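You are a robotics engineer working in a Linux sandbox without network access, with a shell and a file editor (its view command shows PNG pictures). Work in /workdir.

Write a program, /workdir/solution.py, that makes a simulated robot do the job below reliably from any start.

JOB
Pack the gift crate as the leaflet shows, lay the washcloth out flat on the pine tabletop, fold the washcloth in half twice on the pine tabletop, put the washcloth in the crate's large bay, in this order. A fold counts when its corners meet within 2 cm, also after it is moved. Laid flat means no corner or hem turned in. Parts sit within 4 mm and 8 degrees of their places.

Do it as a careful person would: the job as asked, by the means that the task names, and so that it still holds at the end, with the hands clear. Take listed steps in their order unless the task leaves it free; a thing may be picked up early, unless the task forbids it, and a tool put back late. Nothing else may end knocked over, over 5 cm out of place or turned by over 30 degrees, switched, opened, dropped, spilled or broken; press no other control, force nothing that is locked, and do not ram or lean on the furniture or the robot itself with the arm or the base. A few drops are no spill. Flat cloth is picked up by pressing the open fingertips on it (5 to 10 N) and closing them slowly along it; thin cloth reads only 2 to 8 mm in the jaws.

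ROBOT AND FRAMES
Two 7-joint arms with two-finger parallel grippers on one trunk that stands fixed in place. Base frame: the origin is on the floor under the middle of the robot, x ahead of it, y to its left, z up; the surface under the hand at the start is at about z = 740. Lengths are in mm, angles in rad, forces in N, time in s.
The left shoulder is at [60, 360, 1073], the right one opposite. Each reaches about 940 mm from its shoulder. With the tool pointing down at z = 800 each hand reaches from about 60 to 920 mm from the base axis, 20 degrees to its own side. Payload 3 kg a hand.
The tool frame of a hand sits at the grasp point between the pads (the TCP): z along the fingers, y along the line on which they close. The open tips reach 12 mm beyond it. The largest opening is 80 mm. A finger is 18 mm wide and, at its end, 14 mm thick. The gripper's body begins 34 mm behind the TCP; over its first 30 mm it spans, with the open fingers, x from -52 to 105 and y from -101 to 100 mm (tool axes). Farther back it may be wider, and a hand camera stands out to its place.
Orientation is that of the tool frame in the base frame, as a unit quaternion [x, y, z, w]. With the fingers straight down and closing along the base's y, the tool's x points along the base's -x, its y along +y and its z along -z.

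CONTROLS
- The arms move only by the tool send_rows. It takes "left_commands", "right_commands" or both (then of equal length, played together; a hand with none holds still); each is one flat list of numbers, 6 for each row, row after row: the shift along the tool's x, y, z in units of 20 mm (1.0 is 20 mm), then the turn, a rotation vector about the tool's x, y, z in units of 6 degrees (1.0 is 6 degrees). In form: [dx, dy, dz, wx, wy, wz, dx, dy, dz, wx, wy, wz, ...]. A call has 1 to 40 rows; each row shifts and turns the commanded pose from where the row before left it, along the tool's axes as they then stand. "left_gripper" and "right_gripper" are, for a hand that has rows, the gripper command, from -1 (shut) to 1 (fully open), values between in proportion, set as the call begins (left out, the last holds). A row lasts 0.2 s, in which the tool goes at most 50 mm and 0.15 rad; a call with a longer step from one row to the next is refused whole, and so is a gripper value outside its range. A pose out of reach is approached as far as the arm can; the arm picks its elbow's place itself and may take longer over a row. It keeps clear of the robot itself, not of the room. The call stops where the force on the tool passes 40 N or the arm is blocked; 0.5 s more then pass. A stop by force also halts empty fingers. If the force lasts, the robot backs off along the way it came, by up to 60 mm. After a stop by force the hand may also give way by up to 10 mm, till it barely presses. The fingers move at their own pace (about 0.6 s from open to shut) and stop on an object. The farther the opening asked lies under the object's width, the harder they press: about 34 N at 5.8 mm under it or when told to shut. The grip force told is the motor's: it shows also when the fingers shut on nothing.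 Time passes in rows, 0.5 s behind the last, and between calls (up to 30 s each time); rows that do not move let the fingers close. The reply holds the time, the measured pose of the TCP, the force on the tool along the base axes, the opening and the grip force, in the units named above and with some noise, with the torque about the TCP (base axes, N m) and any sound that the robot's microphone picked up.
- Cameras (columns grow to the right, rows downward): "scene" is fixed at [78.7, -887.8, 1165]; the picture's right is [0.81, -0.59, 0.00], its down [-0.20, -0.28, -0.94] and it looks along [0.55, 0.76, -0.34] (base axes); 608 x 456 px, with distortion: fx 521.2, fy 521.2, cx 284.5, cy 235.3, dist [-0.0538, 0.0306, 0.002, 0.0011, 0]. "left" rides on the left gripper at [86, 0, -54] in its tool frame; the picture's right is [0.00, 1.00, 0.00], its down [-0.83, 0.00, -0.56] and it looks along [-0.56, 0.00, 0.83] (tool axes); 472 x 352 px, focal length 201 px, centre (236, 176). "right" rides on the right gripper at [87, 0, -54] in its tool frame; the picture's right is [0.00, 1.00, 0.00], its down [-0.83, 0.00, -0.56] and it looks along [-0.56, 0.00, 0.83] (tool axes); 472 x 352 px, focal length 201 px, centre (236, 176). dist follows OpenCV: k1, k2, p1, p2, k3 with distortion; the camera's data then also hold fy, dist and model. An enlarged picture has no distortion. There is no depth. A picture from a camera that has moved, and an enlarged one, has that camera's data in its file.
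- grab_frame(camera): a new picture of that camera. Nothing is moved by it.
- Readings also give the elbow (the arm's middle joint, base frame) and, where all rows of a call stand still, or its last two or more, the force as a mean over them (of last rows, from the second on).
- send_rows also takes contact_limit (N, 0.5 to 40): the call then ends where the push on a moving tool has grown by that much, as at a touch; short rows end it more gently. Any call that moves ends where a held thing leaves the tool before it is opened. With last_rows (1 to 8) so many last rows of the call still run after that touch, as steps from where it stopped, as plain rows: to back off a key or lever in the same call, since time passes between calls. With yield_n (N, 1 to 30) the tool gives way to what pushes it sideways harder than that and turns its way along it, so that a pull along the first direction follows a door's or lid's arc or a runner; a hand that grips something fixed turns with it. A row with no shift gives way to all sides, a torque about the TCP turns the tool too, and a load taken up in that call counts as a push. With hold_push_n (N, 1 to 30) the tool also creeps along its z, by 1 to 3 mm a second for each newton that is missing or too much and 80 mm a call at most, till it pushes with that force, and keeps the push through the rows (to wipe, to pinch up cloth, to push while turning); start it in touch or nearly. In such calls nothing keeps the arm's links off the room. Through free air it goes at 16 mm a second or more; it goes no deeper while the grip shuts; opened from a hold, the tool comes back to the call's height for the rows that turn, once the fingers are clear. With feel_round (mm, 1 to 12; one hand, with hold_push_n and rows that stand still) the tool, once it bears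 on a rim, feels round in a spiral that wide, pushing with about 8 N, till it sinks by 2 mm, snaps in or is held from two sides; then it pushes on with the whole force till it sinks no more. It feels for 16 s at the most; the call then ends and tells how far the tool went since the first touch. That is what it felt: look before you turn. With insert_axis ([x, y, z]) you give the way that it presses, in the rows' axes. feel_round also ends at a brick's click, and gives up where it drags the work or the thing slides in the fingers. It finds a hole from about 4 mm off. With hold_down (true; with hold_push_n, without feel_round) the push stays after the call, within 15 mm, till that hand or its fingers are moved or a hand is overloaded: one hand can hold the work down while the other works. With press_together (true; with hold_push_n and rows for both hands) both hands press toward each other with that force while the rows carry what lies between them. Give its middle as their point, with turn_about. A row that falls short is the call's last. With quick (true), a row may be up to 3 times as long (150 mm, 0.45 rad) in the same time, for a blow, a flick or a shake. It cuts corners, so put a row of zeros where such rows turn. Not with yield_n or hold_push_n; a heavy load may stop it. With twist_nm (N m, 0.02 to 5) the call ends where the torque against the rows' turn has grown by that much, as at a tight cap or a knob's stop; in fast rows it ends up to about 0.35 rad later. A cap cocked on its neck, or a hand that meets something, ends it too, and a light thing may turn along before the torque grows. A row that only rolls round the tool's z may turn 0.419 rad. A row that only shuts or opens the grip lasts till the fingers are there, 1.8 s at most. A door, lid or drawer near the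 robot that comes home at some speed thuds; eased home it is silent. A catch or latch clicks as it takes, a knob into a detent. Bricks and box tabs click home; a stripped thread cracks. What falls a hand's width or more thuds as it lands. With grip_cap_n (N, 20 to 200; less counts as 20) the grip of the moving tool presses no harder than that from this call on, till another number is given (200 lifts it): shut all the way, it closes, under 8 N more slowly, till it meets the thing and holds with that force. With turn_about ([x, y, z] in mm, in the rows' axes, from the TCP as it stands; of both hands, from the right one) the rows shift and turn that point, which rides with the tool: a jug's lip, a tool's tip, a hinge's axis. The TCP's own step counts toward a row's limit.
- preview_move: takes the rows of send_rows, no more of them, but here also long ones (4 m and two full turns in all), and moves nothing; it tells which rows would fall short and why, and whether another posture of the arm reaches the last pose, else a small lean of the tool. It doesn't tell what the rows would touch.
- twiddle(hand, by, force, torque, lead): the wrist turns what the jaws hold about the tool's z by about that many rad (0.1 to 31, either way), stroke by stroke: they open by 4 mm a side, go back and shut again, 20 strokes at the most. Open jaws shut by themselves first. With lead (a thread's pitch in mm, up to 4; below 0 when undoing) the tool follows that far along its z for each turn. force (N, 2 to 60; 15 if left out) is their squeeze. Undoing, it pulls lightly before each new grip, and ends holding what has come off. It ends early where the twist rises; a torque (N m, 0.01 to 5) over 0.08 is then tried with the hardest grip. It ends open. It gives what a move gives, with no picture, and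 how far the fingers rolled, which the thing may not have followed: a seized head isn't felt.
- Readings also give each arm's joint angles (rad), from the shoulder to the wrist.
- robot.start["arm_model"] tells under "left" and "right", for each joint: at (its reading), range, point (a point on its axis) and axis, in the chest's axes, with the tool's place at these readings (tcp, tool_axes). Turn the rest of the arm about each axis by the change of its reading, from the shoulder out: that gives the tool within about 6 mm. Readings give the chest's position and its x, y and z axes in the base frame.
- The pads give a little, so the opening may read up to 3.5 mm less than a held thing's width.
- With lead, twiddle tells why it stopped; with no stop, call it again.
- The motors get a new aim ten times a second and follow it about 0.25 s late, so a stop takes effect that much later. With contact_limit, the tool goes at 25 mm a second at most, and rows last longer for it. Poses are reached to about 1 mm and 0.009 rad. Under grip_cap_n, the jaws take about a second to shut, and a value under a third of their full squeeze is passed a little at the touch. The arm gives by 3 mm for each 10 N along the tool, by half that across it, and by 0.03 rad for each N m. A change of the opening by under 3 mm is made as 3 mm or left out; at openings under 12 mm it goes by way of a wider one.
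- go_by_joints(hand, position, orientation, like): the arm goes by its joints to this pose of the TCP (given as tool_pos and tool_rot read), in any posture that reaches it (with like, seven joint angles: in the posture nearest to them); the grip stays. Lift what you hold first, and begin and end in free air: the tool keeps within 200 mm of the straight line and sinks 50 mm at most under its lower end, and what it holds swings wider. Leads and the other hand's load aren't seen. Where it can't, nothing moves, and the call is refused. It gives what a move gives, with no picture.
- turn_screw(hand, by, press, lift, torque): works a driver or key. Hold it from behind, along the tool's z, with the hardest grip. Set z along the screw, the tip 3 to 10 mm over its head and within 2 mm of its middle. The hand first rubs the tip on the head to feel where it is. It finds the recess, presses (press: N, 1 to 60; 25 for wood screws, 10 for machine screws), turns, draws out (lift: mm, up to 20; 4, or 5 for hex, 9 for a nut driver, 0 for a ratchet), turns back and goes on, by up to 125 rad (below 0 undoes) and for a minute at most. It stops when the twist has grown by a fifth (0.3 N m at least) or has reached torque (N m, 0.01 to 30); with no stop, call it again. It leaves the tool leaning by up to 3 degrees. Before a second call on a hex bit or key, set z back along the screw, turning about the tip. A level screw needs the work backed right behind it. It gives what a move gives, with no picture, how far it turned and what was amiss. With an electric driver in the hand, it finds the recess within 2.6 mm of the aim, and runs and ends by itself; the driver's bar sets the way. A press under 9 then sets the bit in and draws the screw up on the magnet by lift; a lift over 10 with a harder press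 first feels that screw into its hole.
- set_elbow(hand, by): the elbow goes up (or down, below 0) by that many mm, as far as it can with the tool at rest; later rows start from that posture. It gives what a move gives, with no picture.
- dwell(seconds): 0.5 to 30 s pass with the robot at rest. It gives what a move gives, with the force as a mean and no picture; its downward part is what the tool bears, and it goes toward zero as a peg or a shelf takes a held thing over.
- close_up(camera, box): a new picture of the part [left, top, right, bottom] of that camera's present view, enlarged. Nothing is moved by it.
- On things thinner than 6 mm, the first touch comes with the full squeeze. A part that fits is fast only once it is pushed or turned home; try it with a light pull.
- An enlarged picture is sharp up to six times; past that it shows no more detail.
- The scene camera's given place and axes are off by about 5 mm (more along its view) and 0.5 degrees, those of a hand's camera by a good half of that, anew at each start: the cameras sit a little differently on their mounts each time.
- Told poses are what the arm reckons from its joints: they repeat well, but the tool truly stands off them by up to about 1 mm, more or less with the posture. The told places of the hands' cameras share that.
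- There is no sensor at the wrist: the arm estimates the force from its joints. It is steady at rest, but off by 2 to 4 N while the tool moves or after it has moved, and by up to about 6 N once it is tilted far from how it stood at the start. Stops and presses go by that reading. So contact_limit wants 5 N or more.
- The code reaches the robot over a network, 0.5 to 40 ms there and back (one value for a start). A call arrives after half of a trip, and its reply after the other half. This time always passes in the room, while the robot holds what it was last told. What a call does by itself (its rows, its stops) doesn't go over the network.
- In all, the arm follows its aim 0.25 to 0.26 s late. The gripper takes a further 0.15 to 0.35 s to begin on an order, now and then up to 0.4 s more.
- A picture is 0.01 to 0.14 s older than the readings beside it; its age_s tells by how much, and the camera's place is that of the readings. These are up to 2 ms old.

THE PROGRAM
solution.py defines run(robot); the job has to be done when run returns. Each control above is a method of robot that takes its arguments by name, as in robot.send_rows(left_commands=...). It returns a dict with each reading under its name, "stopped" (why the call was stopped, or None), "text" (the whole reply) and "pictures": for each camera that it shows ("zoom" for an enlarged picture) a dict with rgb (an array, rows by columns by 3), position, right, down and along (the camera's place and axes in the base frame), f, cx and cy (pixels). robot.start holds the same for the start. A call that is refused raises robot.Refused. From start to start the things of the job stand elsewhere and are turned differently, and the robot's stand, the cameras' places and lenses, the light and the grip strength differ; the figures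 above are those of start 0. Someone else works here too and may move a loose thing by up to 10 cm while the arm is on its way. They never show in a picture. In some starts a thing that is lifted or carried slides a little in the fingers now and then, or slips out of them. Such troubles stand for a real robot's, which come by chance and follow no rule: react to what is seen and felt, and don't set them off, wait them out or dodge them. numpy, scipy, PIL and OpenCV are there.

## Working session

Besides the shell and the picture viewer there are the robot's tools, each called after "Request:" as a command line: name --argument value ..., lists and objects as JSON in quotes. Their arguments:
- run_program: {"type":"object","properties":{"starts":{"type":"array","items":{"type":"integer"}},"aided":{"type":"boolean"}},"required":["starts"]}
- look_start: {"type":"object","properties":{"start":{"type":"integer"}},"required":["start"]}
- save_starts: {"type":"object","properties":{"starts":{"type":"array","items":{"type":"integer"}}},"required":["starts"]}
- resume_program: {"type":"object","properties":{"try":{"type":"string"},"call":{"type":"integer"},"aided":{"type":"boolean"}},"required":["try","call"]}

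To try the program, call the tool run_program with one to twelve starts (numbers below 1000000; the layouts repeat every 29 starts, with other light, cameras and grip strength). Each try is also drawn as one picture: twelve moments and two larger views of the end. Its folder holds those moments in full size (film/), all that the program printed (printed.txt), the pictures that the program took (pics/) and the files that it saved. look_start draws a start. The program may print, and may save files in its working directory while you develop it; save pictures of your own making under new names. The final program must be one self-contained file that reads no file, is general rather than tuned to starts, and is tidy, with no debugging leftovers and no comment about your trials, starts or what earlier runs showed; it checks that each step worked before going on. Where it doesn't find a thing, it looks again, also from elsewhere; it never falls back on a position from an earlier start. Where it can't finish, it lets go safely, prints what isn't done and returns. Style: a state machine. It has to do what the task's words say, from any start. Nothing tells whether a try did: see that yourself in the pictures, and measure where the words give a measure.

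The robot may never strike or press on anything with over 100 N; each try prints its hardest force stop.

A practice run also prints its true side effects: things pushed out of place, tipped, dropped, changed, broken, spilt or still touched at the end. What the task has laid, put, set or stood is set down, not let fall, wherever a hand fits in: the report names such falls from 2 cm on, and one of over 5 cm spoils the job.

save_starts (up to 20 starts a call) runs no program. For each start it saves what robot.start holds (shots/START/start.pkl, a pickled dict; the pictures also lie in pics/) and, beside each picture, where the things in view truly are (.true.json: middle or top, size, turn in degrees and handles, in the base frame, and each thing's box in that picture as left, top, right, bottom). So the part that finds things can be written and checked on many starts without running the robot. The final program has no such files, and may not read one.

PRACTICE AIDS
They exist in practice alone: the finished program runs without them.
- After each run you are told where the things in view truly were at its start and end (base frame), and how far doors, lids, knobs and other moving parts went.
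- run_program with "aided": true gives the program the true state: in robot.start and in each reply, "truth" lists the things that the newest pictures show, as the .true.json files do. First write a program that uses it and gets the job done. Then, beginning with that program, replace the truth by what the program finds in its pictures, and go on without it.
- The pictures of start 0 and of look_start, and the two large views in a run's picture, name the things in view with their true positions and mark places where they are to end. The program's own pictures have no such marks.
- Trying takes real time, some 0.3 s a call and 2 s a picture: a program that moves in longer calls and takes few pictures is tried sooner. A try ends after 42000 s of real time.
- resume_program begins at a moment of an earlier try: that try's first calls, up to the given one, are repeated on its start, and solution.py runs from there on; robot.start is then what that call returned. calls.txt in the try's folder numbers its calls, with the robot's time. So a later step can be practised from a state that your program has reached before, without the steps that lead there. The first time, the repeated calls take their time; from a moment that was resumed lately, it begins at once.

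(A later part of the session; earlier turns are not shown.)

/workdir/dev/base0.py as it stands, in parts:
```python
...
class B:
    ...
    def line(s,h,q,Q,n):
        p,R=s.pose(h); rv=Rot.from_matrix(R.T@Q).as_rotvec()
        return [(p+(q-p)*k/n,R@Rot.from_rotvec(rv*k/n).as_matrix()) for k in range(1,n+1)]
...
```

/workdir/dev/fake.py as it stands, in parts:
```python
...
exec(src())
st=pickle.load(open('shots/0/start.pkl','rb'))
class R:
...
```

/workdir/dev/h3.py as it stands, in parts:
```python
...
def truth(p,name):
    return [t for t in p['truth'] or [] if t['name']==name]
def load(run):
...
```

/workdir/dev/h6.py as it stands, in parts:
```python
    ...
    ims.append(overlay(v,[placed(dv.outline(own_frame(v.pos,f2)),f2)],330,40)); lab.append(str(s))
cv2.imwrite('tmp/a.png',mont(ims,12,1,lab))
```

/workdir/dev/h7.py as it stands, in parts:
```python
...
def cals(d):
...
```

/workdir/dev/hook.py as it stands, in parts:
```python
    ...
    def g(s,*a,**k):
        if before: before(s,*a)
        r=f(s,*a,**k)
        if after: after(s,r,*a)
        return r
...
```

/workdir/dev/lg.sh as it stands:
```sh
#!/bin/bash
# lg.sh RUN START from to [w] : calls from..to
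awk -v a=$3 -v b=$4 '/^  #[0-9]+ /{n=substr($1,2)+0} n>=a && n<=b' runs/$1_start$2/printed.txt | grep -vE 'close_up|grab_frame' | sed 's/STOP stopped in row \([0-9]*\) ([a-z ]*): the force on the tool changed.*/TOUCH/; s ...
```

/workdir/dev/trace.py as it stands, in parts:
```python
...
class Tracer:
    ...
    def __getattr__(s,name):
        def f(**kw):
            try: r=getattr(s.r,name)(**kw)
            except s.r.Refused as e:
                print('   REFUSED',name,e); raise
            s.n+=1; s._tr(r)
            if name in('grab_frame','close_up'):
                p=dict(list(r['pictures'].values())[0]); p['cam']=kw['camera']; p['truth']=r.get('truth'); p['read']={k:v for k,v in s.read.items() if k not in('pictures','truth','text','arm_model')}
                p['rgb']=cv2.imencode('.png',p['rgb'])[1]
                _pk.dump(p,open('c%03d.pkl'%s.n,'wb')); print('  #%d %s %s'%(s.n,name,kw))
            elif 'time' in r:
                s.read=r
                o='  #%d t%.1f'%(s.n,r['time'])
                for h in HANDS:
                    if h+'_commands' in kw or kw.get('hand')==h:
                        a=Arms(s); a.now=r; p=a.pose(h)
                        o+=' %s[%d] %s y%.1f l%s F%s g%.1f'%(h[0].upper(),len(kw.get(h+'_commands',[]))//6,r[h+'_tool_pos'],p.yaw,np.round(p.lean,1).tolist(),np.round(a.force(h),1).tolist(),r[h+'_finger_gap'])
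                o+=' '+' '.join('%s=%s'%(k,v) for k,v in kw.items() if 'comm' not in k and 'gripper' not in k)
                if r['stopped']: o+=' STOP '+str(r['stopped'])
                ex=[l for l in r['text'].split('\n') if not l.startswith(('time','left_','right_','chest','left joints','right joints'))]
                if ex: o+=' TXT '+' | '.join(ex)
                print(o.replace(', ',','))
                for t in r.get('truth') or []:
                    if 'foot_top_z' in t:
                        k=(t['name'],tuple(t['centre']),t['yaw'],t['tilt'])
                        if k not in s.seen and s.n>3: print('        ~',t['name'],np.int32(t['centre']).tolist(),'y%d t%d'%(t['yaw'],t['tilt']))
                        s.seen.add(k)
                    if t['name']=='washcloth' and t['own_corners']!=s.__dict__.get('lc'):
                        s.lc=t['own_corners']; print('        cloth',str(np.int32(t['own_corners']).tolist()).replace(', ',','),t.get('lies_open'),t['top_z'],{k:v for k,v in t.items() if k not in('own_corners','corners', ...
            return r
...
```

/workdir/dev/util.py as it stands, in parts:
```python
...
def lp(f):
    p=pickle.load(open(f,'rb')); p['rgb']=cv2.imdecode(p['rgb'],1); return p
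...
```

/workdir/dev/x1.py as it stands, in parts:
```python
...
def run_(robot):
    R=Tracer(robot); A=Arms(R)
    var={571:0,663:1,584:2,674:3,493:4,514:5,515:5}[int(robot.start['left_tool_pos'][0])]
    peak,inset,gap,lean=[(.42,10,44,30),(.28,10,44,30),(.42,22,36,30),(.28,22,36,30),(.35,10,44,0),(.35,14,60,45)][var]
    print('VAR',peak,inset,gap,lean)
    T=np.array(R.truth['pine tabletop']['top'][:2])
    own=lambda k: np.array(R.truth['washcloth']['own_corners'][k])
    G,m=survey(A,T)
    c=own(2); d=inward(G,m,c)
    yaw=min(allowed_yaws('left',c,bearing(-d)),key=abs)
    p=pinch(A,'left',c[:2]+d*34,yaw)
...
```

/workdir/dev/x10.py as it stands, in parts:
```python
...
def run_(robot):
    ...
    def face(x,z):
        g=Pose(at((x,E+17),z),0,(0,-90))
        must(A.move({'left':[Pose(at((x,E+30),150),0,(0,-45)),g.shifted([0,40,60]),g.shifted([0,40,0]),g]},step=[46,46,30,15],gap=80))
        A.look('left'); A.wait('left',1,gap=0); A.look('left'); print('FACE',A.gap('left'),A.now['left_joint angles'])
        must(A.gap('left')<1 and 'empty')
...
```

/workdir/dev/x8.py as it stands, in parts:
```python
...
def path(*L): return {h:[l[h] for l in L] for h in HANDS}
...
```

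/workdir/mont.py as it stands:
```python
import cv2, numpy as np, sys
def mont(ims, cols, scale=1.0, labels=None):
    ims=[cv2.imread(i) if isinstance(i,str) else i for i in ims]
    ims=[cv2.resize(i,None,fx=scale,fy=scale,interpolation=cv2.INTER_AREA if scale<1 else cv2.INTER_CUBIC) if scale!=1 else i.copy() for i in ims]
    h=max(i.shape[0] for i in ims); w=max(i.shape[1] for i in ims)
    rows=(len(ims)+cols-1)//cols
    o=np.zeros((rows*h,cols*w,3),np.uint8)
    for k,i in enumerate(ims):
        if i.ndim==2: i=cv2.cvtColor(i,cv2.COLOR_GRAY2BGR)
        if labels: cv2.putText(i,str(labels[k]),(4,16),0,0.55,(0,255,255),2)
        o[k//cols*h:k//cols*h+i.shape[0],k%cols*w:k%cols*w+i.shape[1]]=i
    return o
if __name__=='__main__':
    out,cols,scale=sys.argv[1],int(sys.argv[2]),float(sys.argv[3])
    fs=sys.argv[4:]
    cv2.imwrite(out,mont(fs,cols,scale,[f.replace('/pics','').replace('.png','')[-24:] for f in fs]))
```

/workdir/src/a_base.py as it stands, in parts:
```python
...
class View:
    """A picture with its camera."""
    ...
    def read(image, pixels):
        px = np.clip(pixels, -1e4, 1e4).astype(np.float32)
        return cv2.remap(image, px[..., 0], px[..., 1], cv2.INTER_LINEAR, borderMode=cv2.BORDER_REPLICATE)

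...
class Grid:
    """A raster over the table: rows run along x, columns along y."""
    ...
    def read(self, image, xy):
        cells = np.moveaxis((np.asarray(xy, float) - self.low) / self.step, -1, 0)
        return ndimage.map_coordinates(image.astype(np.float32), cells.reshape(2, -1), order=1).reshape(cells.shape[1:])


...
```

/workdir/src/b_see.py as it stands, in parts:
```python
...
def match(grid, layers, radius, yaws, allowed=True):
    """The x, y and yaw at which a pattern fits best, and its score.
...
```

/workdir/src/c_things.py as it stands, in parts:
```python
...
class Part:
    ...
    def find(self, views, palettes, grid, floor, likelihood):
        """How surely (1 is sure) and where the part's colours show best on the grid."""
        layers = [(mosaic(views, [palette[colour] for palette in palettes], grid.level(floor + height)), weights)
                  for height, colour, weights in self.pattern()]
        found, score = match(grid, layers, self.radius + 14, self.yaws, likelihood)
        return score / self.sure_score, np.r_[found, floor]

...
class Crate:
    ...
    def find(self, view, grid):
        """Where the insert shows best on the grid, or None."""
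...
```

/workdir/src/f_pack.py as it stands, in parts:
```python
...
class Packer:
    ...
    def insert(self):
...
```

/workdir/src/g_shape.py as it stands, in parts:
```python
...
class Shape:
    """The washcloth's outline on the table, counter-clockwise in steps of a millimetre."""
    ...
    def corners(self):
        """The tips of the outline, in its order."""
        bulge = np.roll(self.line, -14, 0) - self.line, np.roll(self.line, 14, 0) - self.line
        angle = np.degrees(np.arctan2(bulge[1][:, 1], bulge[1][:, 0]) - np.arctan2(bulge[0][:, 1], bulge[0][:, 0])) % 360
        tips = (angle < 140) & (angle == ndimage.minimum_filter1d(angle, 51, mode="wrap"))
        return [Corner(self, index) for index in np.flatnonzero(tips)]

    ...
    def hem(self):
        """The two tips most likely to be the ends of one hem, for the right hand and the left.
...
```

```bash
cd /workdir && cat dev/util.py; cat > dev/pv.py <<'EOF'
# pv.py cols size RUN.START:n,n ... : montage of pickled pictures, brightened
import sys; sys.path.insert(0,'dev')
from util import *
cols,size=int(sys.argv[1]),int(sys.argv[2]); ims=[]
for a in sys.argv[3:]:
    rs,ns=a.split(':'); r,s=rs.split('.')
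    for n in ns.split(','):
        p=lp('runs/%s_start%s/c%03d.pkl'%(r,s,int(n))); im=p['rgb'][...,::-1]
        im=np.uint8(np.clip(im*(240/np.percentile(im,99.5)),0,255)); k=size/max(im.shape[:2])
        im=cv2.resize(im,None,fx=k,fy=k,interpolation=cv2.INTER_AREA); c=np.zeros((size,size,3),np.uint8); c[:im.shape[0],:im.shape[1]]=im[:size,:size]
        cv2.putText(c,'%s:%s'%(s,n),(3,14),0,.5,(255,255,0),1); ims.append(c)
ims+=[ims[0]*0]*(-len(ims)%cols)
cv2.imwrite('tmp/a.png',np.vstack([np.hstack(ims[i:i+cols]) for i in range(0,len(ims),cols)]))
EOF
grep -A2 'PLAN .* ball' runs/020_start112/printed.txt | grep close | awk '{print $1}' | tr '\n' ' '; N=$(grep -A2 'PLAN .* ball' runs/020_start112/printed.txt | grep close | awk '{print substr($1,2)}' | head -8 | tr '\n' ',' | sed 's/,$//'); python3 dev/pv.py 4 330 020.112:$N
```

```text
import sys,glob,pickle,os
sys.path[:0]=['/workdir','/workdir/dev']
import numpy as np, cv2
from mont import mont
np.set_printoptions(precision=2,suppress=True,linewidth=170)
def src(): return ''.join(open(f).read() for f in sorted(glob.glob('/workdir/src/*.py')))
def lp(f):
    p=pickle.load(open(f,'rb')); p['rgb']=cv2.imdecode(p['rgb'],1); return p
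def rundir(n):
    n,_,s=str(n).partition('.')
    return sorted(glob.glob('/workdir/runs/%03d_*'%int(n)+('t'+s if s else '')))[0]
def overlay(v,lines,size=440,pad=8,gain=True):
    px=np.vstack([v.pixels(l).reshape(-1,2) for l in lines if len(l)]); lo=np.maximum(px.min(0)-pad,-5); hi=np.minimum(px.max(0)+pad,[477,357]); k=size/max(hi-lo)
    im=cv2.warpAffine(v.rgb[...,::-1],np.array([[k,0,-lo[0]*k],[0,k,-lo[1]*k]]),tuple(np.int32((hi-lo)*k)),flags=cv2.INTER_CUBIC)
    if gain: im=np.uint8(np.clip(im*(230/max(np.percentile(im,99),1)),0,255))
    for l,c in zip(lines,((0,255,0),(255,0,255),(255,255,0),(0,0,255))):
        for a in (v.pixels(l.mean(1))-lo)*k: cv2.circle(im,tuple(np.int32(a*16)),18,c,-1,cv2.LINE_AA,4)
    return im
#181 #192 #204 #223 #275 #294 #316 #334 #352 #370 #388 #406 #424 #442 #460 #478 #496 #514 #532 
```

View /workdir/tmp/a.png

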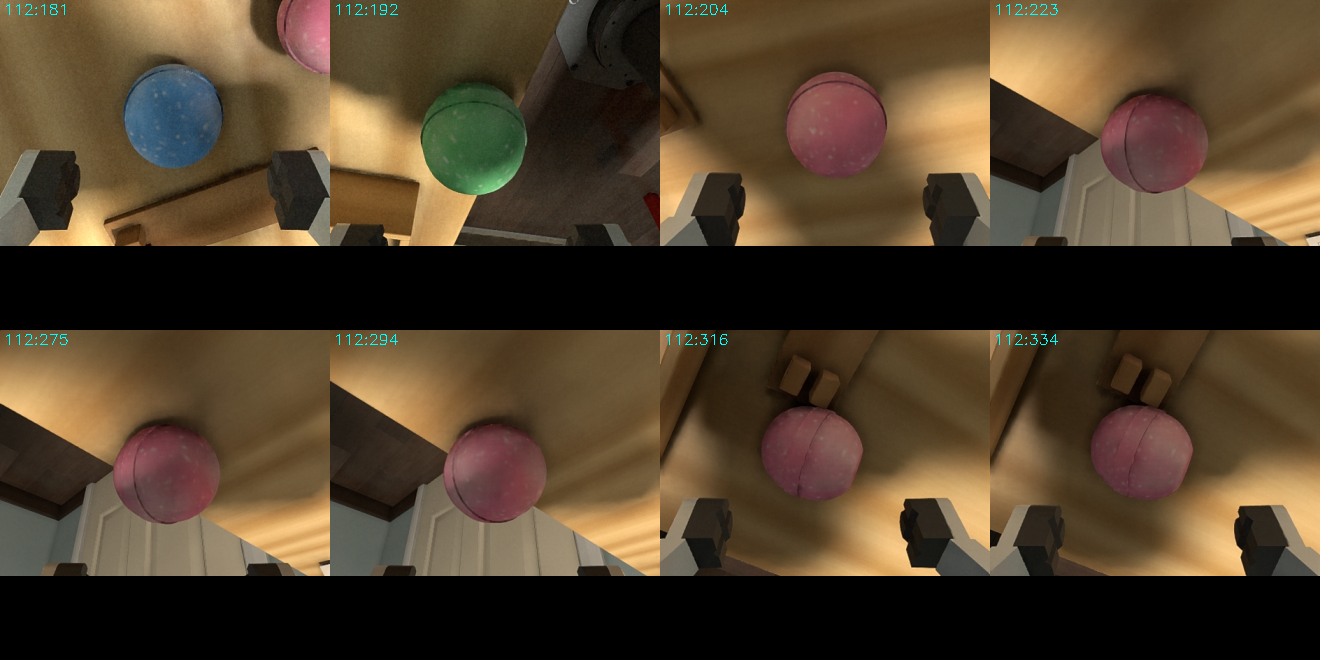

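```bash
cd /workdir && dev/lg.sh 020 112 205 209 110; dev/lg.sh 020 112 224 231 100 | grep -E '~|DEPTH|grip'; grep -h 'DEPTH pink' runs/020_start112/printed.txt | awk '{printf $4" "}'; echo; grep -h 'DEPTH .* ball' runs/020_start1{17,18,24,25,26,27,28}/printed.txt | awk '{printf $4" "}'; echo; echo 58; dev/lg.sh 020 58 54 55 110; dev/lg.sh 020 58 129 131 110; echo 112; dev/lg.sh 020 112 142 143 110; ls runs/020_start112 | grep -v pkl; grep -h -iE 'fall|fell|drop' runs/020_start*/*.txt | grep -v '^  #' | sort | uniq -c | cut -c1-200 | head
```

```text
 #205 t375.4 L[10] [631.7,-190.4,770.9] y-195.0 l[9.8,-2.8] F[-0.3,3.4,0.9] g63.7 9
 #206 t377.0 L[1] [631.8,-190.3,770.4] y-195.0 l[9.8,-2.8] F[-0.8,3.6,0.2] g47.1 grip_cap_n=30
 ~ gift ball [633, -190, 765] y36 t0
 #207 t378.1 L[2] [632.6,-189.7,793.0] y-195.0 l[9.4,-3.0] F[-1.7,2.7,0.4] g37.2 STOP stopped in row 2 (left h
carry: the pink ball is not in the jaws
 #208 t379.2 L[1] [632.1,-193.4,801.4] y-195.1 l[9.6,-3.9] F[-3.0,1.7,10.8] g53.3 
 ~ gift ball [635, -211, 767] y20 t31
 #209 t380.6 L[4] [633.1,-190.6,844.7] y-195.0 l[9.4,-3.0] F[-1.9,2.0,0.8] g52.8 
 ~ gift ball [627, -250, 762] y-28 t114
 #225 t413.9 L[1] [624.3,-248.1,772.6] y-44.9 l[14.0,-14.3] F[-2.2,2.4,-0.7] g50.2 grip_cap_n=30
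 ~ gift ball [626, -251, 762] y-28 t114
 ~ gift ball [626, -251, 784] y-28 t114
 ~ gift ball [777, 135, 818] y-26 t115
 ~ gift ball [776, 134, 808] y-26 t115
 ~ gift ball [777, 136, 793] y-26 t114
DEPTH pink ball 30.9
 ~ gift ball [776, 133, 804] y-26 t114
30.9 31.6 31.3 29.8 30.9 31.6 30.3 29.3 29.2 28.9 30.5 31.5 31.9 31.1 0.4 0.3 
23.8 24.1 24.2 30.1 30.3 29.9 30.1 30.0 30.1 29.8 30.1 33.2 29.7 29.9 29.8 29.6 29.6 5.6 5.6 23.9 24.0 23.9 24.1 23.9 23.9 24.0 24.1 24.2 23.9 24.2 24.0 24.2 23.9 24.0 24.2 24.3 24.2 
58
 #54 t88.4 R[1] [638.0,-341.3,774.3] y34.6 l[-16.5,-11.7] F[-0.3,-2.3,0.2] g23.9 grip_cap_n=30
 #55 t89.5 R[3] [637.5,-341.3,796.5] y34.6 l[-16.5,-11.6] F[0.0,-1.7,-0.2] g14.3 
 ~ guest soap [639, -343, 760] y-142 t0
carry: the soap is not in the jaws
 #129 t220.0 R[3] [400.2,-240.8,793.3] y-59.5 l[-10.2,17.2] F[0.2,-0.2,-1.4] g47.1 
 ~ gift ball [400, -240, 787] y-76 t0
 #130 t221.7 R[13] [491.6,-200.7,833.4] y-53.6 l[-12.1,15.9] F[-0.8,-3.2,-0.5] g17.1 STOP stopped in row 6 (ri
 ~ gift ball [444, -222, 765] y-70 t0
carry: the right hand was stopped on its way: stopped in row 6 (right hand): the held thing left the tool; the
 #131 t222.8 R[1] [491.7,-200.5,833.4] y-53.7 l[-11.9,16.0] F[-1.6,-2.5,-0.4] g53.0 
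112
 #142 t255.7 R[1] [781.3,-169.8,793.6] y-0.1 l[0.1,-0.1] F[-0.7,0.6,1.6] g31.7 grip_cap_n=30
 #143 t257.3 R[2] [782.1,-169.9,816.9] y-0.1 l[0.3,-0.0] F[-1.3,0.5,3.2] g23.9 
 ~ bubble bath bottle [782, -170, 782] y43 t0
carry: the bottle is not in the jaws
calls.txt
film
film.png
pics
printed.txt
solution.py
      1 fold_twice: a move with the washcloth fell short: out of reach
      4 spread: a move with the washcloth fell short: out of reach
```

```bash
cd /workdir
f(){ awk -v p="$2" '/^  #[0-9]+ /{n=substr($1,2)} $0~p{print n; exit}' runs/020_start$1/printed.txt; }; n=$(f 117 '^FOLD1'); dev/lg.sh 020 117 $((n-13)) $((n-2)) 215; echo 58; dev/lg.sh 020 58 184 184 420;  n=$(f 125 '^fold_twice'); echo 125; dev/lg.sh 020 125 $((n-2)) $n 400
```

```text
SHAPE 0.94 [281. 293. 278. 295.] [5. 2. 2. 4.]
FLAT 0.94 11.0
 #155 t280.8 L[22] [578.0,322.2,760.1] y-88.4 l[-0.0,0.2] F[-0.5,0.0,1.5] g45.9 R[22] [585.2,93.9,759.8] y91.8 l[0.2,0.2] F[-0.7,-0.8,1.0] g45.9 
 #156 t282.1 L[4] [578.4,322.2,756.7] y-88.4 l[-0.0,0.3] F[-0.9,0.8,2.9] g45.9 R[4] [586.2,94.3,756.3] y91.8 l[0.2,0.3] F[-1.7,-1.0,4.0] g45.9 hold_push_n=7
 cloth [[457,348,743],[469,58,743],[727,66,743],[713,360,743]] 0.94 751.0 
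 #157 t287.6 L[1] [578.4,321.6,756.9] y-88.4 l[-0.0,0.2] F[0.8,0.0,6.9] g7.4 R[1] [586.4,94.9,756.1] y91.6 l[0.5,0.2] F[-0.4,0.1,7.1] g5.3 hold_push_n=7 grip_cap_n=200
 cloth [[470,348,743],[490,56,743],[701,61,743],[692,358,743]] 0.82 761.0 
HOLD [7.4, 5.3]
 #158 t292.4 L[21] [365.3,310.5,903.2] y-90.0 l[0.1,0.1] F[0.2,-1.9,1.1] g4.3 R[21] [365.9,84.1,901.5] y89.8 l[-0.3,-0.3] F[0.2,-0.2,0.2] g5.3 
 cloth [[372,337,743],[349,62,753],[381,45,780],[374,340,775]] 0.12 906.0 
 #159 t296.3 L[17] [589.1,309.7,773.2] y-90.0 l[-0.2,0.2] F[0.0,-1.6,2.3] g4.3 R[17] [589.6,85.9,774.0] y89.9 l[0.1,0.1] F[0.4,-0.2,-0.3] g5.3 
 cloth [[442,343,743],[454,52,743],[490,44,745],[488,342,743]] 0.52 778.0 
 #160 t297.6 L[2] [589.1,309.8,773.2] y-90.0 l[-0.2,0.2] F[0.2,-1.4,2.5] g40.3 R[2] [589.6,85.9,774.0] y90.4 l[-0.0,0.2] F[-0.1,-0.2,-0.6] g40.3 
 cloth [[442,343,743],[453,51,743],[489,44,745],[487,342,743]] 0.56 762.0 
 #161 t299.8 L[8] [633.6,309.7,899.9] y-90.0 l[-0.2,0.2] F[0.2,0.2,1.7] g40.3 R[8] [635.0,85.5,900.5] y90.3 l[-0.0,0.2] F[-0.7,0.2,-0.4] g40.3 
 #162 t304.0 R[16] [422.6,-561.6,1039.8] y20.2 l[-0.2,0.1] F[0.3,-0.2,-1.7] g40.3 
 #163 t307.9 L[15] [502.4,172.8,1059.9] y-0.1 l[-13.9,-0.2] F[-1.3,-2.0,2.3] g80.0 
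58
 #184 t327.2 R[22] [399.2,104.4,892.7] y55.3 l[-0.2,0.0] F[-2.2,-0.7,0.1] g63.5 TXT right hand out of reach,approached as far as the arm can: row 17 (row 17: the arm would meet the other arm; short by 9.0 mm and 0.0 rad)
spread: a move with the washcloth fell short: out of reach
125
 #188 t357.1 L[9] [540.9,502.7,931.3] y-0.2 l[-13.9,0.0] F[1.2,0.4,1.2] g80.0 
 corner [469.3 500. ]
 #190 t360.1 L[16] [530.0,520.9,818.5] y-0.3 l[-0.1,-82.8] F[4.3,-1.7,1.2] g80.0 TXT left hand out of reach,approached as far as the arm can: row 12 (row 12: joint 1,2 at its end (1 is at the shoulder); short by 14.0 mm and 0.122 rad)
fold_twice: a move with the washcloth fell short: out of reach
```

```bash
cd /workdir && cat > dev/i2.py <<'EOF'
import glob,re,sys,numpy as np,ast
for r in sys.argv[1:]:
  for d in sorted(glob.glob('runs/%s_*'%r)):
    c=None; o=[]
    for l in open(d+'/printed.txt'):
        if l.startswith('        cloth'): c=np.array(ast.literal_eval(l.split()[1])); ex=l.split()[2:4]
        if l.startswith('SHAPE') and float(l.split()[1])>0.6 and c is not None:
            o.append('%s T%s %s h%d'%(re.sub(r'[.] ?(?=[ \]])','',l.strip()[6:]),np.int32(np.linalg.norm(c-np.roll(c,1,0),axis=1)),ex[0],float(ex[1])-740))
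        if l.startswith('FLAT'): break
    if o: print(d[5:8],d.split('start')[1],' | '.join(o))
EOF
python3 dev/i2.py 019 020; cat dev/cl.py | head -30
```

```text
019 104 0.98 [292 288 302 293] [6 2 4 8] T[294 297 287 293] 0.98 h10 | 1.00 [299 296 298 291] [5 3 2 5] T[294 290 296 297] 1.0 h10
019 109 0.95 [290 279 294 295] [6 1 6 9] T[291 297 291 281] 0.96 h8 | 0.99 [298 291 297 293] [5 4 3 6] T[295 291 296 291] 1.0 h8
019 113 0.96 [296 284 290 294] [7 3 5 9] T[285 296 294 286] 0.97 h7 | 0.99 [297 294 298 291] [5 4 2 5] T[294 289 296 292] 1.0 h9
019 115 0.97 [292 285 297 293] [7 1 3 8] T[292 297 290 289] 0.97 h9 | 0.99 [298 294 298 291] [5 3 1 5] T[293 289 297 295] 0.99 h11
019 88 0.96 [287 284 295 294] [10 2 2 6] T[293 297 284 288] 0.98 h12 | 0.99 [298 294 296 292] [ 7 1 10 3] T[295 290 295 294] 1.0 h7 | 0.99 [298 295 297 293] [ 6 1 11 4] T[296 289 295 295] 1.0 h7
019 90 0.96 [286 283 296 296] [10 5 2 7] T[291 295 287 283] 0.98 h17 | 0.99 [297 294 299 292] [6 0 2 4] T[296 289 293 294] 1.0 h9
020 117 0.90 [278 284 270 296] [9 1 5 6] T[248 293 255 287] 0.9 h13 | 0.94 [281 293 278 295] [5 2 2 4] T[256 290 259 294] 0.94 h11
020 118 0.96 [288 284 296 295] [7 1 5 8] T[292 297 287 288] 0.98 h8 | 0.99 [297 294 299 292] [5 2 1 5] T[295 289 295 296] 1.0 h10
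020 124 0.97 [299 285 291 294] [8 3 6 8] T[288 297 294 287] 0.97 h7 | 0.99 [299 294 296 292] [5 5 3 5] T[295 290 295 293] 1.0 h9
020 125 0.96 [292 284 292 294] [8 1 4 8] T[288 297 290 286] 0.97 h7 | 0.99 [297 293 298 291] [6 3 1 5] T[295 290 296 293] 1.0 h10
020 126 0.97 [292 284 298 294] [7 0 3 8] T[292 297 289 289] 0.97 h9 | 0.99 [297 293 298 293] [5 3 1 5] T[295 291 296 293] 1.0 h9
020 127 0.97 [299 284 289 297] [8 3 5 6] T[286 297 295 288] 1.0 h8 | 0.99 [300 292 296 293] [5 4 4 6] T[294 290 296 292] 1.0 h11
020 128 0.97 [281 288 300 296] [9 1 1 6] T[282 287 296 286] 0.97 h21 | 1.00 [298 294 299 295] [8 0 0 4] T[291 296 296 282] 1.0 h22
import sys,re; sys.path.insert(0,'dev')
from util import *
# cl.py RUN starts tags [scale]: pictures before each cloth tag
ims=[];lab=[]; tags=sys.argv[3].split(',')
for s in sys.argv[2].split(','):
    d=rundir(sys.argv[1]+'.'+s); L=open(d+'/printed.txt').read()
    for tag in tags:
        cam='scene' if tag.endswith('s') else 'left'; i=L.find('\n'+tag.rstrip('s')+' ')
        if i<0: ims.append(np.zeros((352,472,3),'u1')); lab.append(s); continue
        n=int(re.findall(r"#(\d+) close_up \{'camera': '%s"%cam,L[:i])[-1]); p=lp(d+'/c%03d.pkl'%n)
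        ims.append(cv2.resize(np.uint8(np.clip(p['rgb'][...,::-1]*(240/np.percentile(p['rgb'],99.5)),0,255)),(472,352))); lab.append(f'{s}:{n} {tag}')
cv2.imwrite('tmp/a.png',mont(ims,len(tags) if len(tags)>2 else 6,float(sys.argv[4]) if len(sys.argv)>4 else .7,lab))
```

```bash
cd /workdir && for s in 117 128 58; do echo -n "$s: "; awk '/^  #[0-9]+ /{n=substr($1,2)} /^SHAPE/{printf "%s(%s) ",n,$2} /^spread/{printf "| "} /^HOLD/{printf "%s%s ",$2,$3}' runs/020_start$s/printed.txt; echo; done; dev/lg.sh 020 117 139 143 200 | sed 's/F\[[^]]*\]//g'
```

```text
117: 125(0.36) 131(0.42) [4.3] [3.1] [4.0,2.8] 147(0.90) 153(0.94) [7.4,5.3] 165(0.57) [4.3] 196(0.28) [5.0] 211(0.28) 
128: 125(0.36) 131(0.42) [8.0] [7.6] [7.6,6.3] 147(0.54) | 153(0.54) 156(0.54) [4.6] [6.1] [4.6,5.9] 172(0.60) | 178(0.60) 181(0.60) 187(0.59) 193(0.49) [4.4] [0.0] | 206(0.53) 209(0.53) [7.8] [4.2] [4.0,4.2] 225(0.97) 231(1.00) [4.2,4.2] 243(0.52) [5.0] 260(0.26) [9.7] 
58: 173(0.34) 179(0.47) [7.4] | 190(0.47) 193(0.47) [4.3] | 204(0.48) 207(0.48) [4.7] | 218(0.49) 221(0.49) [6.5] | 
 #139 t248.2 L[15] [419.0,313.1,1072.7] y-135.2 l[0.5,-0.3]  g4.0 R[15] [420.4,82.7,1072.6] y135.0 l[-0.2,-0.2]  g2.8 
 cloth [[447,321,802],[371,68,831],[434,62,1049],[435,326,1082]] 0.23 1082.0 
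 #140 t249.3 L[3] [419.7,322.2,1075.2] y-135.1 l[-0.1,-0.1]  g4.0 R[3] [419.0,71.1,1074.7] y135.3 l[0.1,0.3]  g2.8 8
 cloth [[437,333,803],[367,72,831],[443,63,1054],[436,335,1084]] 0.18 1084.0 
HOLD [4.0, 2.8]
 #141 t254.9 L[25] [666.6,322.2,792.3] y-135.1 l[0.0,-0.1]  g4.0 R[25] [667.6,72.6,792.7] y134.8 l[-0.0,-0.1]  g2.8 
 cloth [[447,351,743],[453,58,743],[690,62,771],[682,335,801]] 0.81 801.0 
 #142 t256.4 L[2] [666.4,322.1,791.8] y-134.8 l[-0.1,0.1]  g80.0 R[2] [667.3,71.8,792.1] y134.7 l[-0.0,-0.1]  g80.0 
 cloth [[447,351,743],[452,58,743],[707,68,743],[695,355,743]] 0.9 753.0 
 #143 t257.9 L[5] [676.5,322.9,899.8] y-134.8 l[-0.3,0.1]  g80.0 R[5] [676.9,70.9,899.4] y134.7 l[-0.1,-0.2]  g80.0 
```

```bash
cd /workdir && python3 dev/pv.py 4 330 020.117:131,147,153 020.58:179 020.128:131,147,172,231
```

```text
(no output)
```

View /workdir/tmp/a.png

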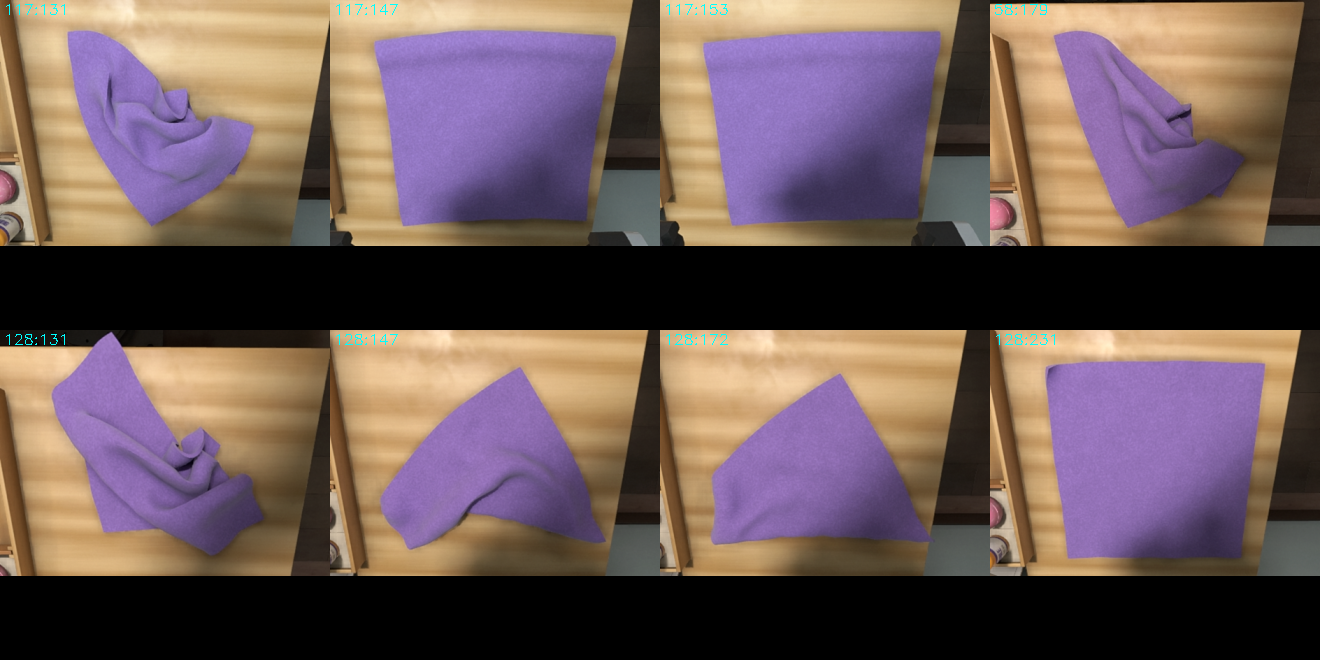

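```bash
cd /workdir && cat > dev/i3.py <<'EOF'
# pinches of spread against true corners
import glob,re,sys,numpy as np,ast
for r in sys.argv[1:]:
  for d in sorted(glob.glob('runs/%s_*'%r)):
    c=None; o=[]; pre=None
    for l in open(d+'/printed.txt'):
        if l.startswith('        cloth'): c=np.array(ast.literal_eval(l.split()[1]))
        if l.startswith('SHAPE'): pre=c
        m=re.match(r'  #\d+ t\S+ ([LR])\[4\] \[([^\]]*)\] y(\S+) .* g(\S+) hold_push_n=5',l)
        if m and pre is not None and float(m[4])<70:
            p=np.array(m[2].split(','),float); k=np.argmin(np.linalg.norm(pre[:,:2]-p[:2],axis=1))
            o.append('%s(%d,%d,y%d)c%d@%d'%('s' if float(m[4])<10 else m[1],p[0],p[1],float(m[3]),k,np.linalg.norm(pre[k,:2]-p[:2])))
        if l.startswith('spread'): o.append('|')
        if l.startswith('FLAT'): break
    if o: print(d[5:8],d.split('start')[1],' '.join(o))
EOF
python3 dev/i3.py 019 020; dev/lg.sh 020 128 124 129 130 | sed 's/F\[[^]]*\]//g';  python3 dev/pv.py 4 330 020.128:125,181,193,209
```

```text
019 104 s(719,240,y-96)c2@22 L(712,335,y-187)c3@27 R(498,212,y56)c2@25
019 109 s(645,111,y-78)c2@20 L(684,209,y-203)c3@26 R(444,120,y54)c2@25
019 113 s(739,92,y-78)c2@19 L(785,197,y-201)c3@26 R(543,112,y53)c2@24
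019 115 s(691,131,y-121)c2@23 L(779,209,y-197)c3@26 R(546,111,y54)c2@25
019 88 s(600,19,y-107)c2@20 L(628,148,y-189)c3@27 R(400,65,y46)c2@26
019 90 s(619,142,y-82)c2@22 L(594,262,y-174)c3@26 R(402,113,y60)c2@26 | L(610,262,y-176)c3@26 R(429,107,y63)c2@28
020 117 s(600,22,y-107)c2@23 L(630,150,y-189)c3@25 R(401,63,y44)c2@26
020 118 s(716,168,y-77)c2@24 L(704,282,y-178)c3@26 R(497,160,y56)c2@28
020 124 s(715,134,y-99)c2@21 L(730,252,y-194)c3@27 R(497,162,y53)c2@24
020 125 s(643,138,y-94)c2@22 L(685,304,y-172)c3@25 R(497,160,y58)c2@28
020 126 s(595,158,y-119)c2@24 L(685,251,y-199)c3@25 R(448,161,y55)c2@25
020 127 s(546,154,y-124)c2@24 L(657,279,y-187)c3@26 R(446,156,y52)c2@26
020 128 s(579,167,y-14)c2@75 L(541,339,y-105)c0@26 R(407,110,y66)c2@88 | L(673,380,y-122)c0@27 R(677,111,y156)c2@57 | s(717,155,y-24)c0@22 L(589,259,y-172)c1@25 R(411,88,y59)c0@23 | L(605,254,y-168)c1@27 R(456,60,y82)c0@23
020 58 s(689,125,y-90)c2@25 L(641,191,y-200)c3@25 | L(657,187,y-204)c3@25 | L(660,186,y-206)c3@25 | L(671,196,y-197)c3@26 |
SHAPE 0.36 [147. 254. 226. 268.] [24. 42. 7. 58.]
 #126 t218.1 L[10] [579.5,167.1,761.0] y-14.8 l[-0.1,0.1]  g3.1 
 cloth [[533,366,743],[453,290,743],[536,102,748],[623,309,745]] 0.36 795.0 
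 #127 t219.5 L[4] [579.9,167.0,758.6] y-14.8 l[-0.1,0.2]  g3.1 hold_push_n=5
 #128 t222.9 L[14] [400.7,106.6,758.0] y-115.4 l[0.4,0.1]  g3.4 hold_push_n=5
 cloth [[547,352,743],[454,297,743],[337,163,740],[568,139,745]] 0.42 794.0 
 #129 t227.4 L[20] [556.0,220.3,1056.7] y0.2 l[-14.2,-0.3]  g80.0 
 cloth [[548,365,743],[454,297,743],[336,162,740],[568,139,745]] 0.43 794.0 
```

View /workdir/tmp/a.png

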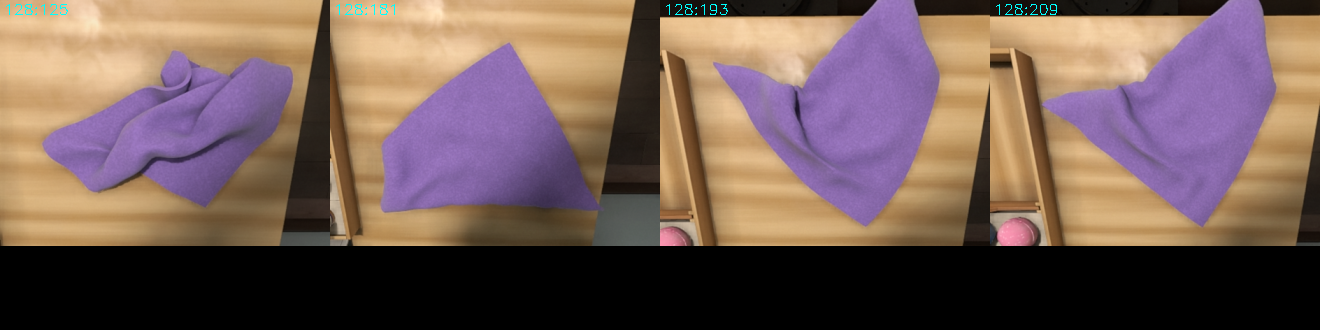

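```bash
cd /workdir
cat > dev/i4.py <<'EOF'
import sys,re; sys.path.insert(0,'dev')
from h7 import *
f='tmp/hems.pk'
D=pickle.load(open(f,'rb')) if os.path.exists(f) else {}
for d in sorted(glob.glob('runs/01[239]_*')+glob.glob('runs/0[2-9]*_*')):
    if d in D: continue
    D[d]=[]; n=0
    try: mount,white=cals(d)['left']
    except Exception: mount,white=np.zeros(6),np.zeros(3)
    if int(d[5:8])<19: mount,white=np.zeros(6),np.zeros(3)
    for l in open(d+'/printed.txt'):
        m=re.match(r"\s+#(\d+) close_up \{'camera': 'left",l)
        if m: n=int(m[1])
        if l.startswith(('SHAPE','SURVEY')) and n:
            p=lp(d+'/c%03d.pkl'%n); t=truth(p,'washcloth')
            if not t: continue
            if t[0]['lies_open']>0.85: break
            D[d].append((n,mount,white,np.array(t[0]['own_corners'])))
pickle.dump(D,open(f,'wb'))
tot=bad=0
for d,L in D.items():
    for n,mount,white,c in L:
        v=View(lp(d+'/c%03d.pkl'%n),mount); m=c.mean(0)[:2]
        l=Shape(v,white,Grid(m-300,m+300,2.)).line; lo,hi=l.min(0)-25,l.max(0)+25
        sh=Shape(v,white,Grid(lo,hi,max(hi-lo)/450)); r,l=sh.hem()
        def who(x): e=np.linalg.norm(c[:,:2]-x.tip,axis=1); return int(e.argmin()) if e.min()<18 else -9
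        ok=min(who(r),who(l))>=0 and (who(r)-who(l))%2==1; tot+=1; bad+=not ok
        if not ok or len(sys.argv)>1: print(d[5:8],d.split('start')[1],n,' '.join('%s%s:%.1f/%d/y%d'%('R' if np.allclose(x.tip,r.tip) else 'L' if np.allclose(x.tip,l.tip) else '',who(x) if who(x)>=0 else 'x',x.flaw,x.angle,x.tip[1]-sh.line[:,1].min()) for x in sh.corners()))
print(bad,'bad of',tot)
EOF
time python3 dev/i4.py
```

```text
012 0 10 2:8.5/41/y2 R3:2.1/98/y88 0:6.7/160/y237 Lx:2.5/88/y261 x:9.8/165/y228 x:8.3/154/y139
012 12 2 2:7.1/77/y0 Rx:3.9/110/y55 L3:2.6/99/y203 x:4.6/97/y292 x:4.8/125/y242 x:6.1/81/y154
012 17 16 Rx:11.0/38/y0 x:11.6/161/y28 L3:2.2/96/y147 x:3.6/82/y289 x:9.9/107/y172
012 21 8 x:12.0/95/y9 R3:2.2/96/y109 Lx:3.8/89/y251 x:5.2/124/y202 x:5.9/110/y122
012 5 16 x:6.8/94/y6 Rx:9.8/113/y0 L3:2.3/96/y150 x:3.6/85/y268 x:4.7/124/y213 x:8.1/114/y146
020 128 125 2:6.9/78/y0 Rx:3.7/110/y58 L3:2.1/99/y206 x:4.6/97/y296 x:4.5/125/y245 x:5.5/83/y157
020 128 131 Rx:3.9/112/y-1 L3:1.8/98/y52 x:4.2/106/y212 0:2.2/85/y279 x:6.7/97/y253 1:11.3/146/y197 x:6.7/104/y182 2:5.2/79/y76
020 128 147 Rx:2.3/92/y35 L0:7.6/49/y340 1:1.6/97/y198
020 128 153 Rx:2.1/92/y35 L0:7.3/50/y340 1:1.6/96/y198
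020 128 156 Rx:2.1/92/y35 L0:7.8/49/y340 1:1.6/96/y198
10 bad of 90
real	0m25.167s
user	0m35.192s
sys	0m1.079s
```

```bash
cd /workdir && cat > dev/i5.py <<'EOF'
# corner offsets call by call from FOLD1 on
import glob,re,sys,numpy as np,ast
I=lambda a:','.join('%d'%v for v in a)
for s in sys.argv[2].split(','):
    d='runs/%s_start%s'%(sys.argv[1],s); c=O=None; o=[]; last=None
    for l in open(d+'/printed.txt'):
        m=re.match(r'  #(\d+) t\S+ L\[(\d+)\].*? g(\S+)',l)
        if m: call='%s[%s]g%.0f'%(m[1],m[2],float(m[3]))
        if l.startswith('        cloth'):
            c=np.array(ast.literal_eval(l.split()[1]))
            if O is not None:
                k=c[O]; t=(I(k[1]-k[0]),I(k[2]-k[3]),I(k[3]-k[0]))
                if last is None or abs(k-last).max()>2: o.append('%s R%s L%s B%s'%(call,*t)); last=k
        if l.startswith('FOLD1'): q=np.argsort(c[:,1]); O=sorted(q[:2],key=lambda i:c[i,2])+sorted(q[2:],key=lambda i:-c[i,2])
    print(s,' | '.join(o))
EOF
python3 dev/i5.py 020 118,124,126,127
```

```text
118 219[7]g60 R-2,5,4 L-3,1,6 B0,295,-15 | 227[23]g5 R-1,5,4 L-3,-17,-12 B-1,21,40 | 228[1]g30 R-2,4,5 L2,-15,-2 B-7,13,19 | 229[7]g30 R-2,5,4 L2,-15,-5 B-8,13,16 | 236[12]g50 R5,3,6 L-16,-2,-6 B15,9,17 | 237[17]g80 R5,3,6 L-16,-3,-6 B15,11,16 | 241[1]g10 R5,2,6 L-17,-3,-9 B15,9,21 | 242[36]g10 R4,-5,4 L-17,8,-13 B14,-13,23 | 243[17]g9 R4,-5,6 L-17,9,-14 B14,-14,27 | 244[1]g30 R3,-3,6 L-14,11,-15 B11,-15,27 | 245[12]g30 R2,-1,5 L-15,1,-5 B12,-3,16
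124 176[4]g60 R-2,4,5 L-1,1,6 B-6,294,-5 | 177[7]g60 R-2,5,5 L-2,1,6 B-2,295,-12 | 185[23]g5 R-2,4,5 L-2,-25,-16 B0,19,45 | 186[1]g30 R-2,5,5 L6,-19,-3 B-9,7,19 | 187[7]g30 R-3,5,5 L6,-20,-8 B-10,7,17 | 194[13]g49 R5,4,7 L-20,-7,-9 B9,12,20 | 199[1]g50 R5,5,7 L-20,-7,-7 B9,13,18 | 200[17]g80 R5,5,6 L-20,-7,-6 B9,14,16 | 204[1]g10 R5,3,6 L-22,-7,-10 B11,12,21 | 205[36]g9 R3,-2,5 L-24,5,-15 B12,-9,25 | 206[17]g9 R2,-3,8 L-24,7,-15 B11,-13,30 | 207[1]g30 R2,-3,6 L-17,10,-20 B5,-13,27 | 208[12]g30 R1,-1,6 L-19,-4,-8 B7,-2,17
126 196[4]g60 R-1,4,5 L-3,0,5 B-3,296,-4 | 197[5]g60 R-1,4,5 L-3,1,8 B5,292,-16 | 204[1]g5 R-1,4,5 L-4,-1,6 B6,295,-15 | 205[23]g5 R-1,4,5 L-1,-12,-10 B-3,10,39 | 206[1]g30 R-1,4,5 L3,-16,2 B-8,8,18 | 207[7]g30 R-1,4,5 L3,-17,-4 B-8,7,16 | 214[12]g50 R4,2,8 L-18,-3,-5 B9,9,18 | 215[17]g80 R4,2,7 L-17,-4,-4 B9,11,16 | 219[1]g10 R3,2,6 L-19,-4,-10 B10,11,22 | 220[36]g10 R1,-8,2 L-18,9,-17 B7,-17,26 | 221[17]g10 R2,-6,4 L-18,10,-19 B8,-16,30 | 222[1]g30 R1,-3,7 L-17,5,-12 B5,-14,27 | 223[12]g30 R1,-1,5 L-17,-2,-5 B7,-3,15
127 235[5]g60 R-3,9,5 L-2,1,5 B2,297,-9 | 243[23]g5 R-3,8,5 L-3,-22,-16 B-1,23,48 | 244[1]g30 R-3,8,5 L3,-15,0 B-9,9,21 | 245[7]g30 R-4,8,6 L4,-17,-5 B-10,9,17 | 252[13]g50 R9,5,8 L-18,-4,-6 B12,11,19 | 257[1]g10 R7,5,7 L-19,-4,-10 B11,12,23 | 258[36]g10 R7,0,7 L-19,2,-9 B11,-4,23 | 259[17]g10 R6,-3,7 L-19,4,-11 B10,-9,24 | 260[1]g30 R4,-5,9 L-17,5,-11 B6,-13,26 | 261[12]g30 R5,-1,6 L-17,-1,-5 B9,-3,17
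```

```bash
cd /workdir
cat > dev/i6.py <<'EOF'
import glob,re,sys,numpy as np,ast
for r in sys.argv[1:]:
  for d in sorted(glob.glob('runs/%s_*'%r)):
    H=[]; on=False
    for l in open(d+'/printed.txt'):
        if l.startswith('        cloth'): c=np.array(ast.literal_eval(l.split()[1])); H.append(c)
        if l.startswith('FLAT'): H=[c]
        if l.startswith('FOLD1'):
            f=H[0]; q=np.argsort(f[:,1]); O=sorted(q[:2],key=lambda i:-f[i,0])+sorted(q[2:],key=lambda i:f[i,0]); o=[]
            for k in [H[0][O]]+[h[O] for h in H if h[:,2].max()>752][:1]+[c[O]]:
                u=(k[3]-k[0])[:2]; n=np.linalg.norm(u); u=u/n; v=np.array([u[1],-u[0]])
                o.append('far%d R%+d(%+d) L%+d(%+d) z%s'%(n,(k[1]-k[0])[:2]@u,(k[1]-k[0])[:2]@v,(k[2]-k[3])[:2]@u,(k[2]-k[3])[:2]@v,k[:,2]-743))
            print(d[5:8],d.split('start')[1],O[1],' | '.join(o)); break
EOF
python3 dev/i6.py 019 020
```

```text
019 104 1 far297 R+7(-296) L+0(-294) z[0 1 0 5] | far297 R+8(-16) L-2(-16) z[14 16 16 15] | far297 R+7(-2) L+0(+0) z[0 6 6 0]
019 109 1 far291 R+3(-296) L+3(-295) z[0 0 0 0] | far295 R+5(-19) L+0(-16) z[17 17 15 16] | far297 R+4(-4) L+0(-2) z[0 6 6 0]
019 113 1 far292 R+6(-296) L+3(-294) z[0 0 0 0] | far297 R+8(-18) L+0(-13) z[14 17 15 14] | far298 R+7(-2) L+1(+0) z[0 6 6 0]
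019 115 1 far295 R+8(-296) L+1(-292) z[0 1 0 2] | far296 R+8(-20) L-1(-20) z[15 16 16 16] | far298 R+7(-2) L+0(-1) z[0 6 6 0]
019 88 1 far295 R+0(-295) L-6(-296) z[0 0 0 0] | far295 R+4(-21) L+2(-12) z[14 15 18 14] | far296 R+2(-9) L+1(-9) z[1 6 3 0]
019 90 1 far294 R+2(-293) L-3(-296) z[0 0 0 1] | far297 R+7(-14) L+0(-17) z[17 18 16 14] | far298 R+7(-5) L+0(-5) z[0 6 5 0]
020 117 1 far294 R+4(-259) L+0(-256) z[0 0 0 0] | far295 R+17(-31) L-2(-2) z[37 10  0 32] | far298 R+7(-35) L+1(-44) z[2 0 0 0]
020 118 1 far296 R+6(-295) L+0(-295) z[0 1 0 0] | far296 R+7(-19) L-5(-19) z[16 20 16 16] | far296 R+5(+0) L+0(-1) z[5 9 6 0]
020 124 1 far293 R+3(-294) L+0(-295) z[0 1 0 1] | far294 R+5(-15) L-2(-12) z[14 17 17 17] | far295 R+4(-1) L+0(+0) z[ 5 10  6  0]
020 125 1 far293 R+5(-295) L+2(-295) z[0 0 0 0] | far294 R+6(-18) L-1(-6) z[12 17 15 16] | far298 R+6(+0) L+0(-1) z[3 8 6 0]
020 126 1 far293 R+3(-296) L+1(-295) z[0 0 0 1] | far296 R+5(-21) L-2(-7) z[15 19 17 17] | far296 R+4(+0) L+0(-1) z[4 9 6 0]
020 127 1 far292 R+8(-296) L+6(-294) z[0 1 0 0] | far296 R+8(-17) L-1(-6) z[13 16 17 17] | far298 R+8(-3) L+1(-1) z[2 7 5 0]
020 128 3 far296 R+9(-290) L-3(-296) z[ 0 19  0  2] | far296 R+9(-290) L-3(-296) z[ 0 19  0  2] | far299 R+11(-3) L-4(-9) z[ 0 25  1  0]
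```

```bash
cd /workdir && cat > dev/i7.py <<'EOF'
import sys,re; sys.path.insert(0,'dev')
from util import *
st=pickle.load(open('shots/0/start.pkl','rb')); m=st['arm_model']['left']
print(str(m).replace(' ','')[:1100]); print([j['range'] for j in st['arm_model']['right']['joints']])
for d in sorted(glob.glob('runs/020_*')):
    L=open(d+'/printed.txt').read(); i=L.find('  corner')
    if i<0: continue
    i=L.find('  corner',i+5)
    n=int(re.findall(r"#(\d+) close_up",L[:i])[-1]); r=lp(d+'/c%03d.pkl'%n)['read']
    print(d[-3:],r['left_tool_pos'],r['left_joint angles'],r['left_elbow'])
EOF
python3 dev/i7.py
```

```text
{'at':[0.36931,0.10315,0.08255,2.04937,-0.01047,0.9917,0.45763],'range':[[-2.86234,2.86234],[-1.72788,1.72788],[-2.86234,2.86234],[0.10472,3.03687],[-2.86234,2.86234],[-0.57596,3.12414],[-3.64774,2.07694]],'point':[[60.0,360.0,0.0],[60.0,360.0,0.0],[90.4,348.2,314.3],[164.2,312.4,305.8],[493.2,151.6,163.9],[493.2,151.6,163.9],[572.0,112.9,56.7]],'axis':[[0.0,0.0,-1.0],[0.3609,0.9326,0.0],[-0.0961,0.0372,-0.9947],[0.4361,0.8999,-0.0085],[-0.75,0.3687,0.5491],[0.4413,0.8974,0.0003],[0.0018,-0.0012,1.0]],'slides':[False,False,False,False,False,False,False],'tcp':[571.8,113.0,-43.3],'tool_axes':[[-1.0,-0.0006,0.0018],[-0.0006,1.0,0.0012],[-0.0018,0.0012,-1.0]]}Traceback (most recent call last):
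  File "/workdir/dev/i7.py", line 4, in <module>
    print(str(m).replace(' ','')[:1100]); print([j['range'] for j in st['arm_model']['right']['joints']])
                                                                     ~~~~~~~~~~~~~~~~~~~~~~~~^^^^^^^^^^
KeyError: 'joints'
```

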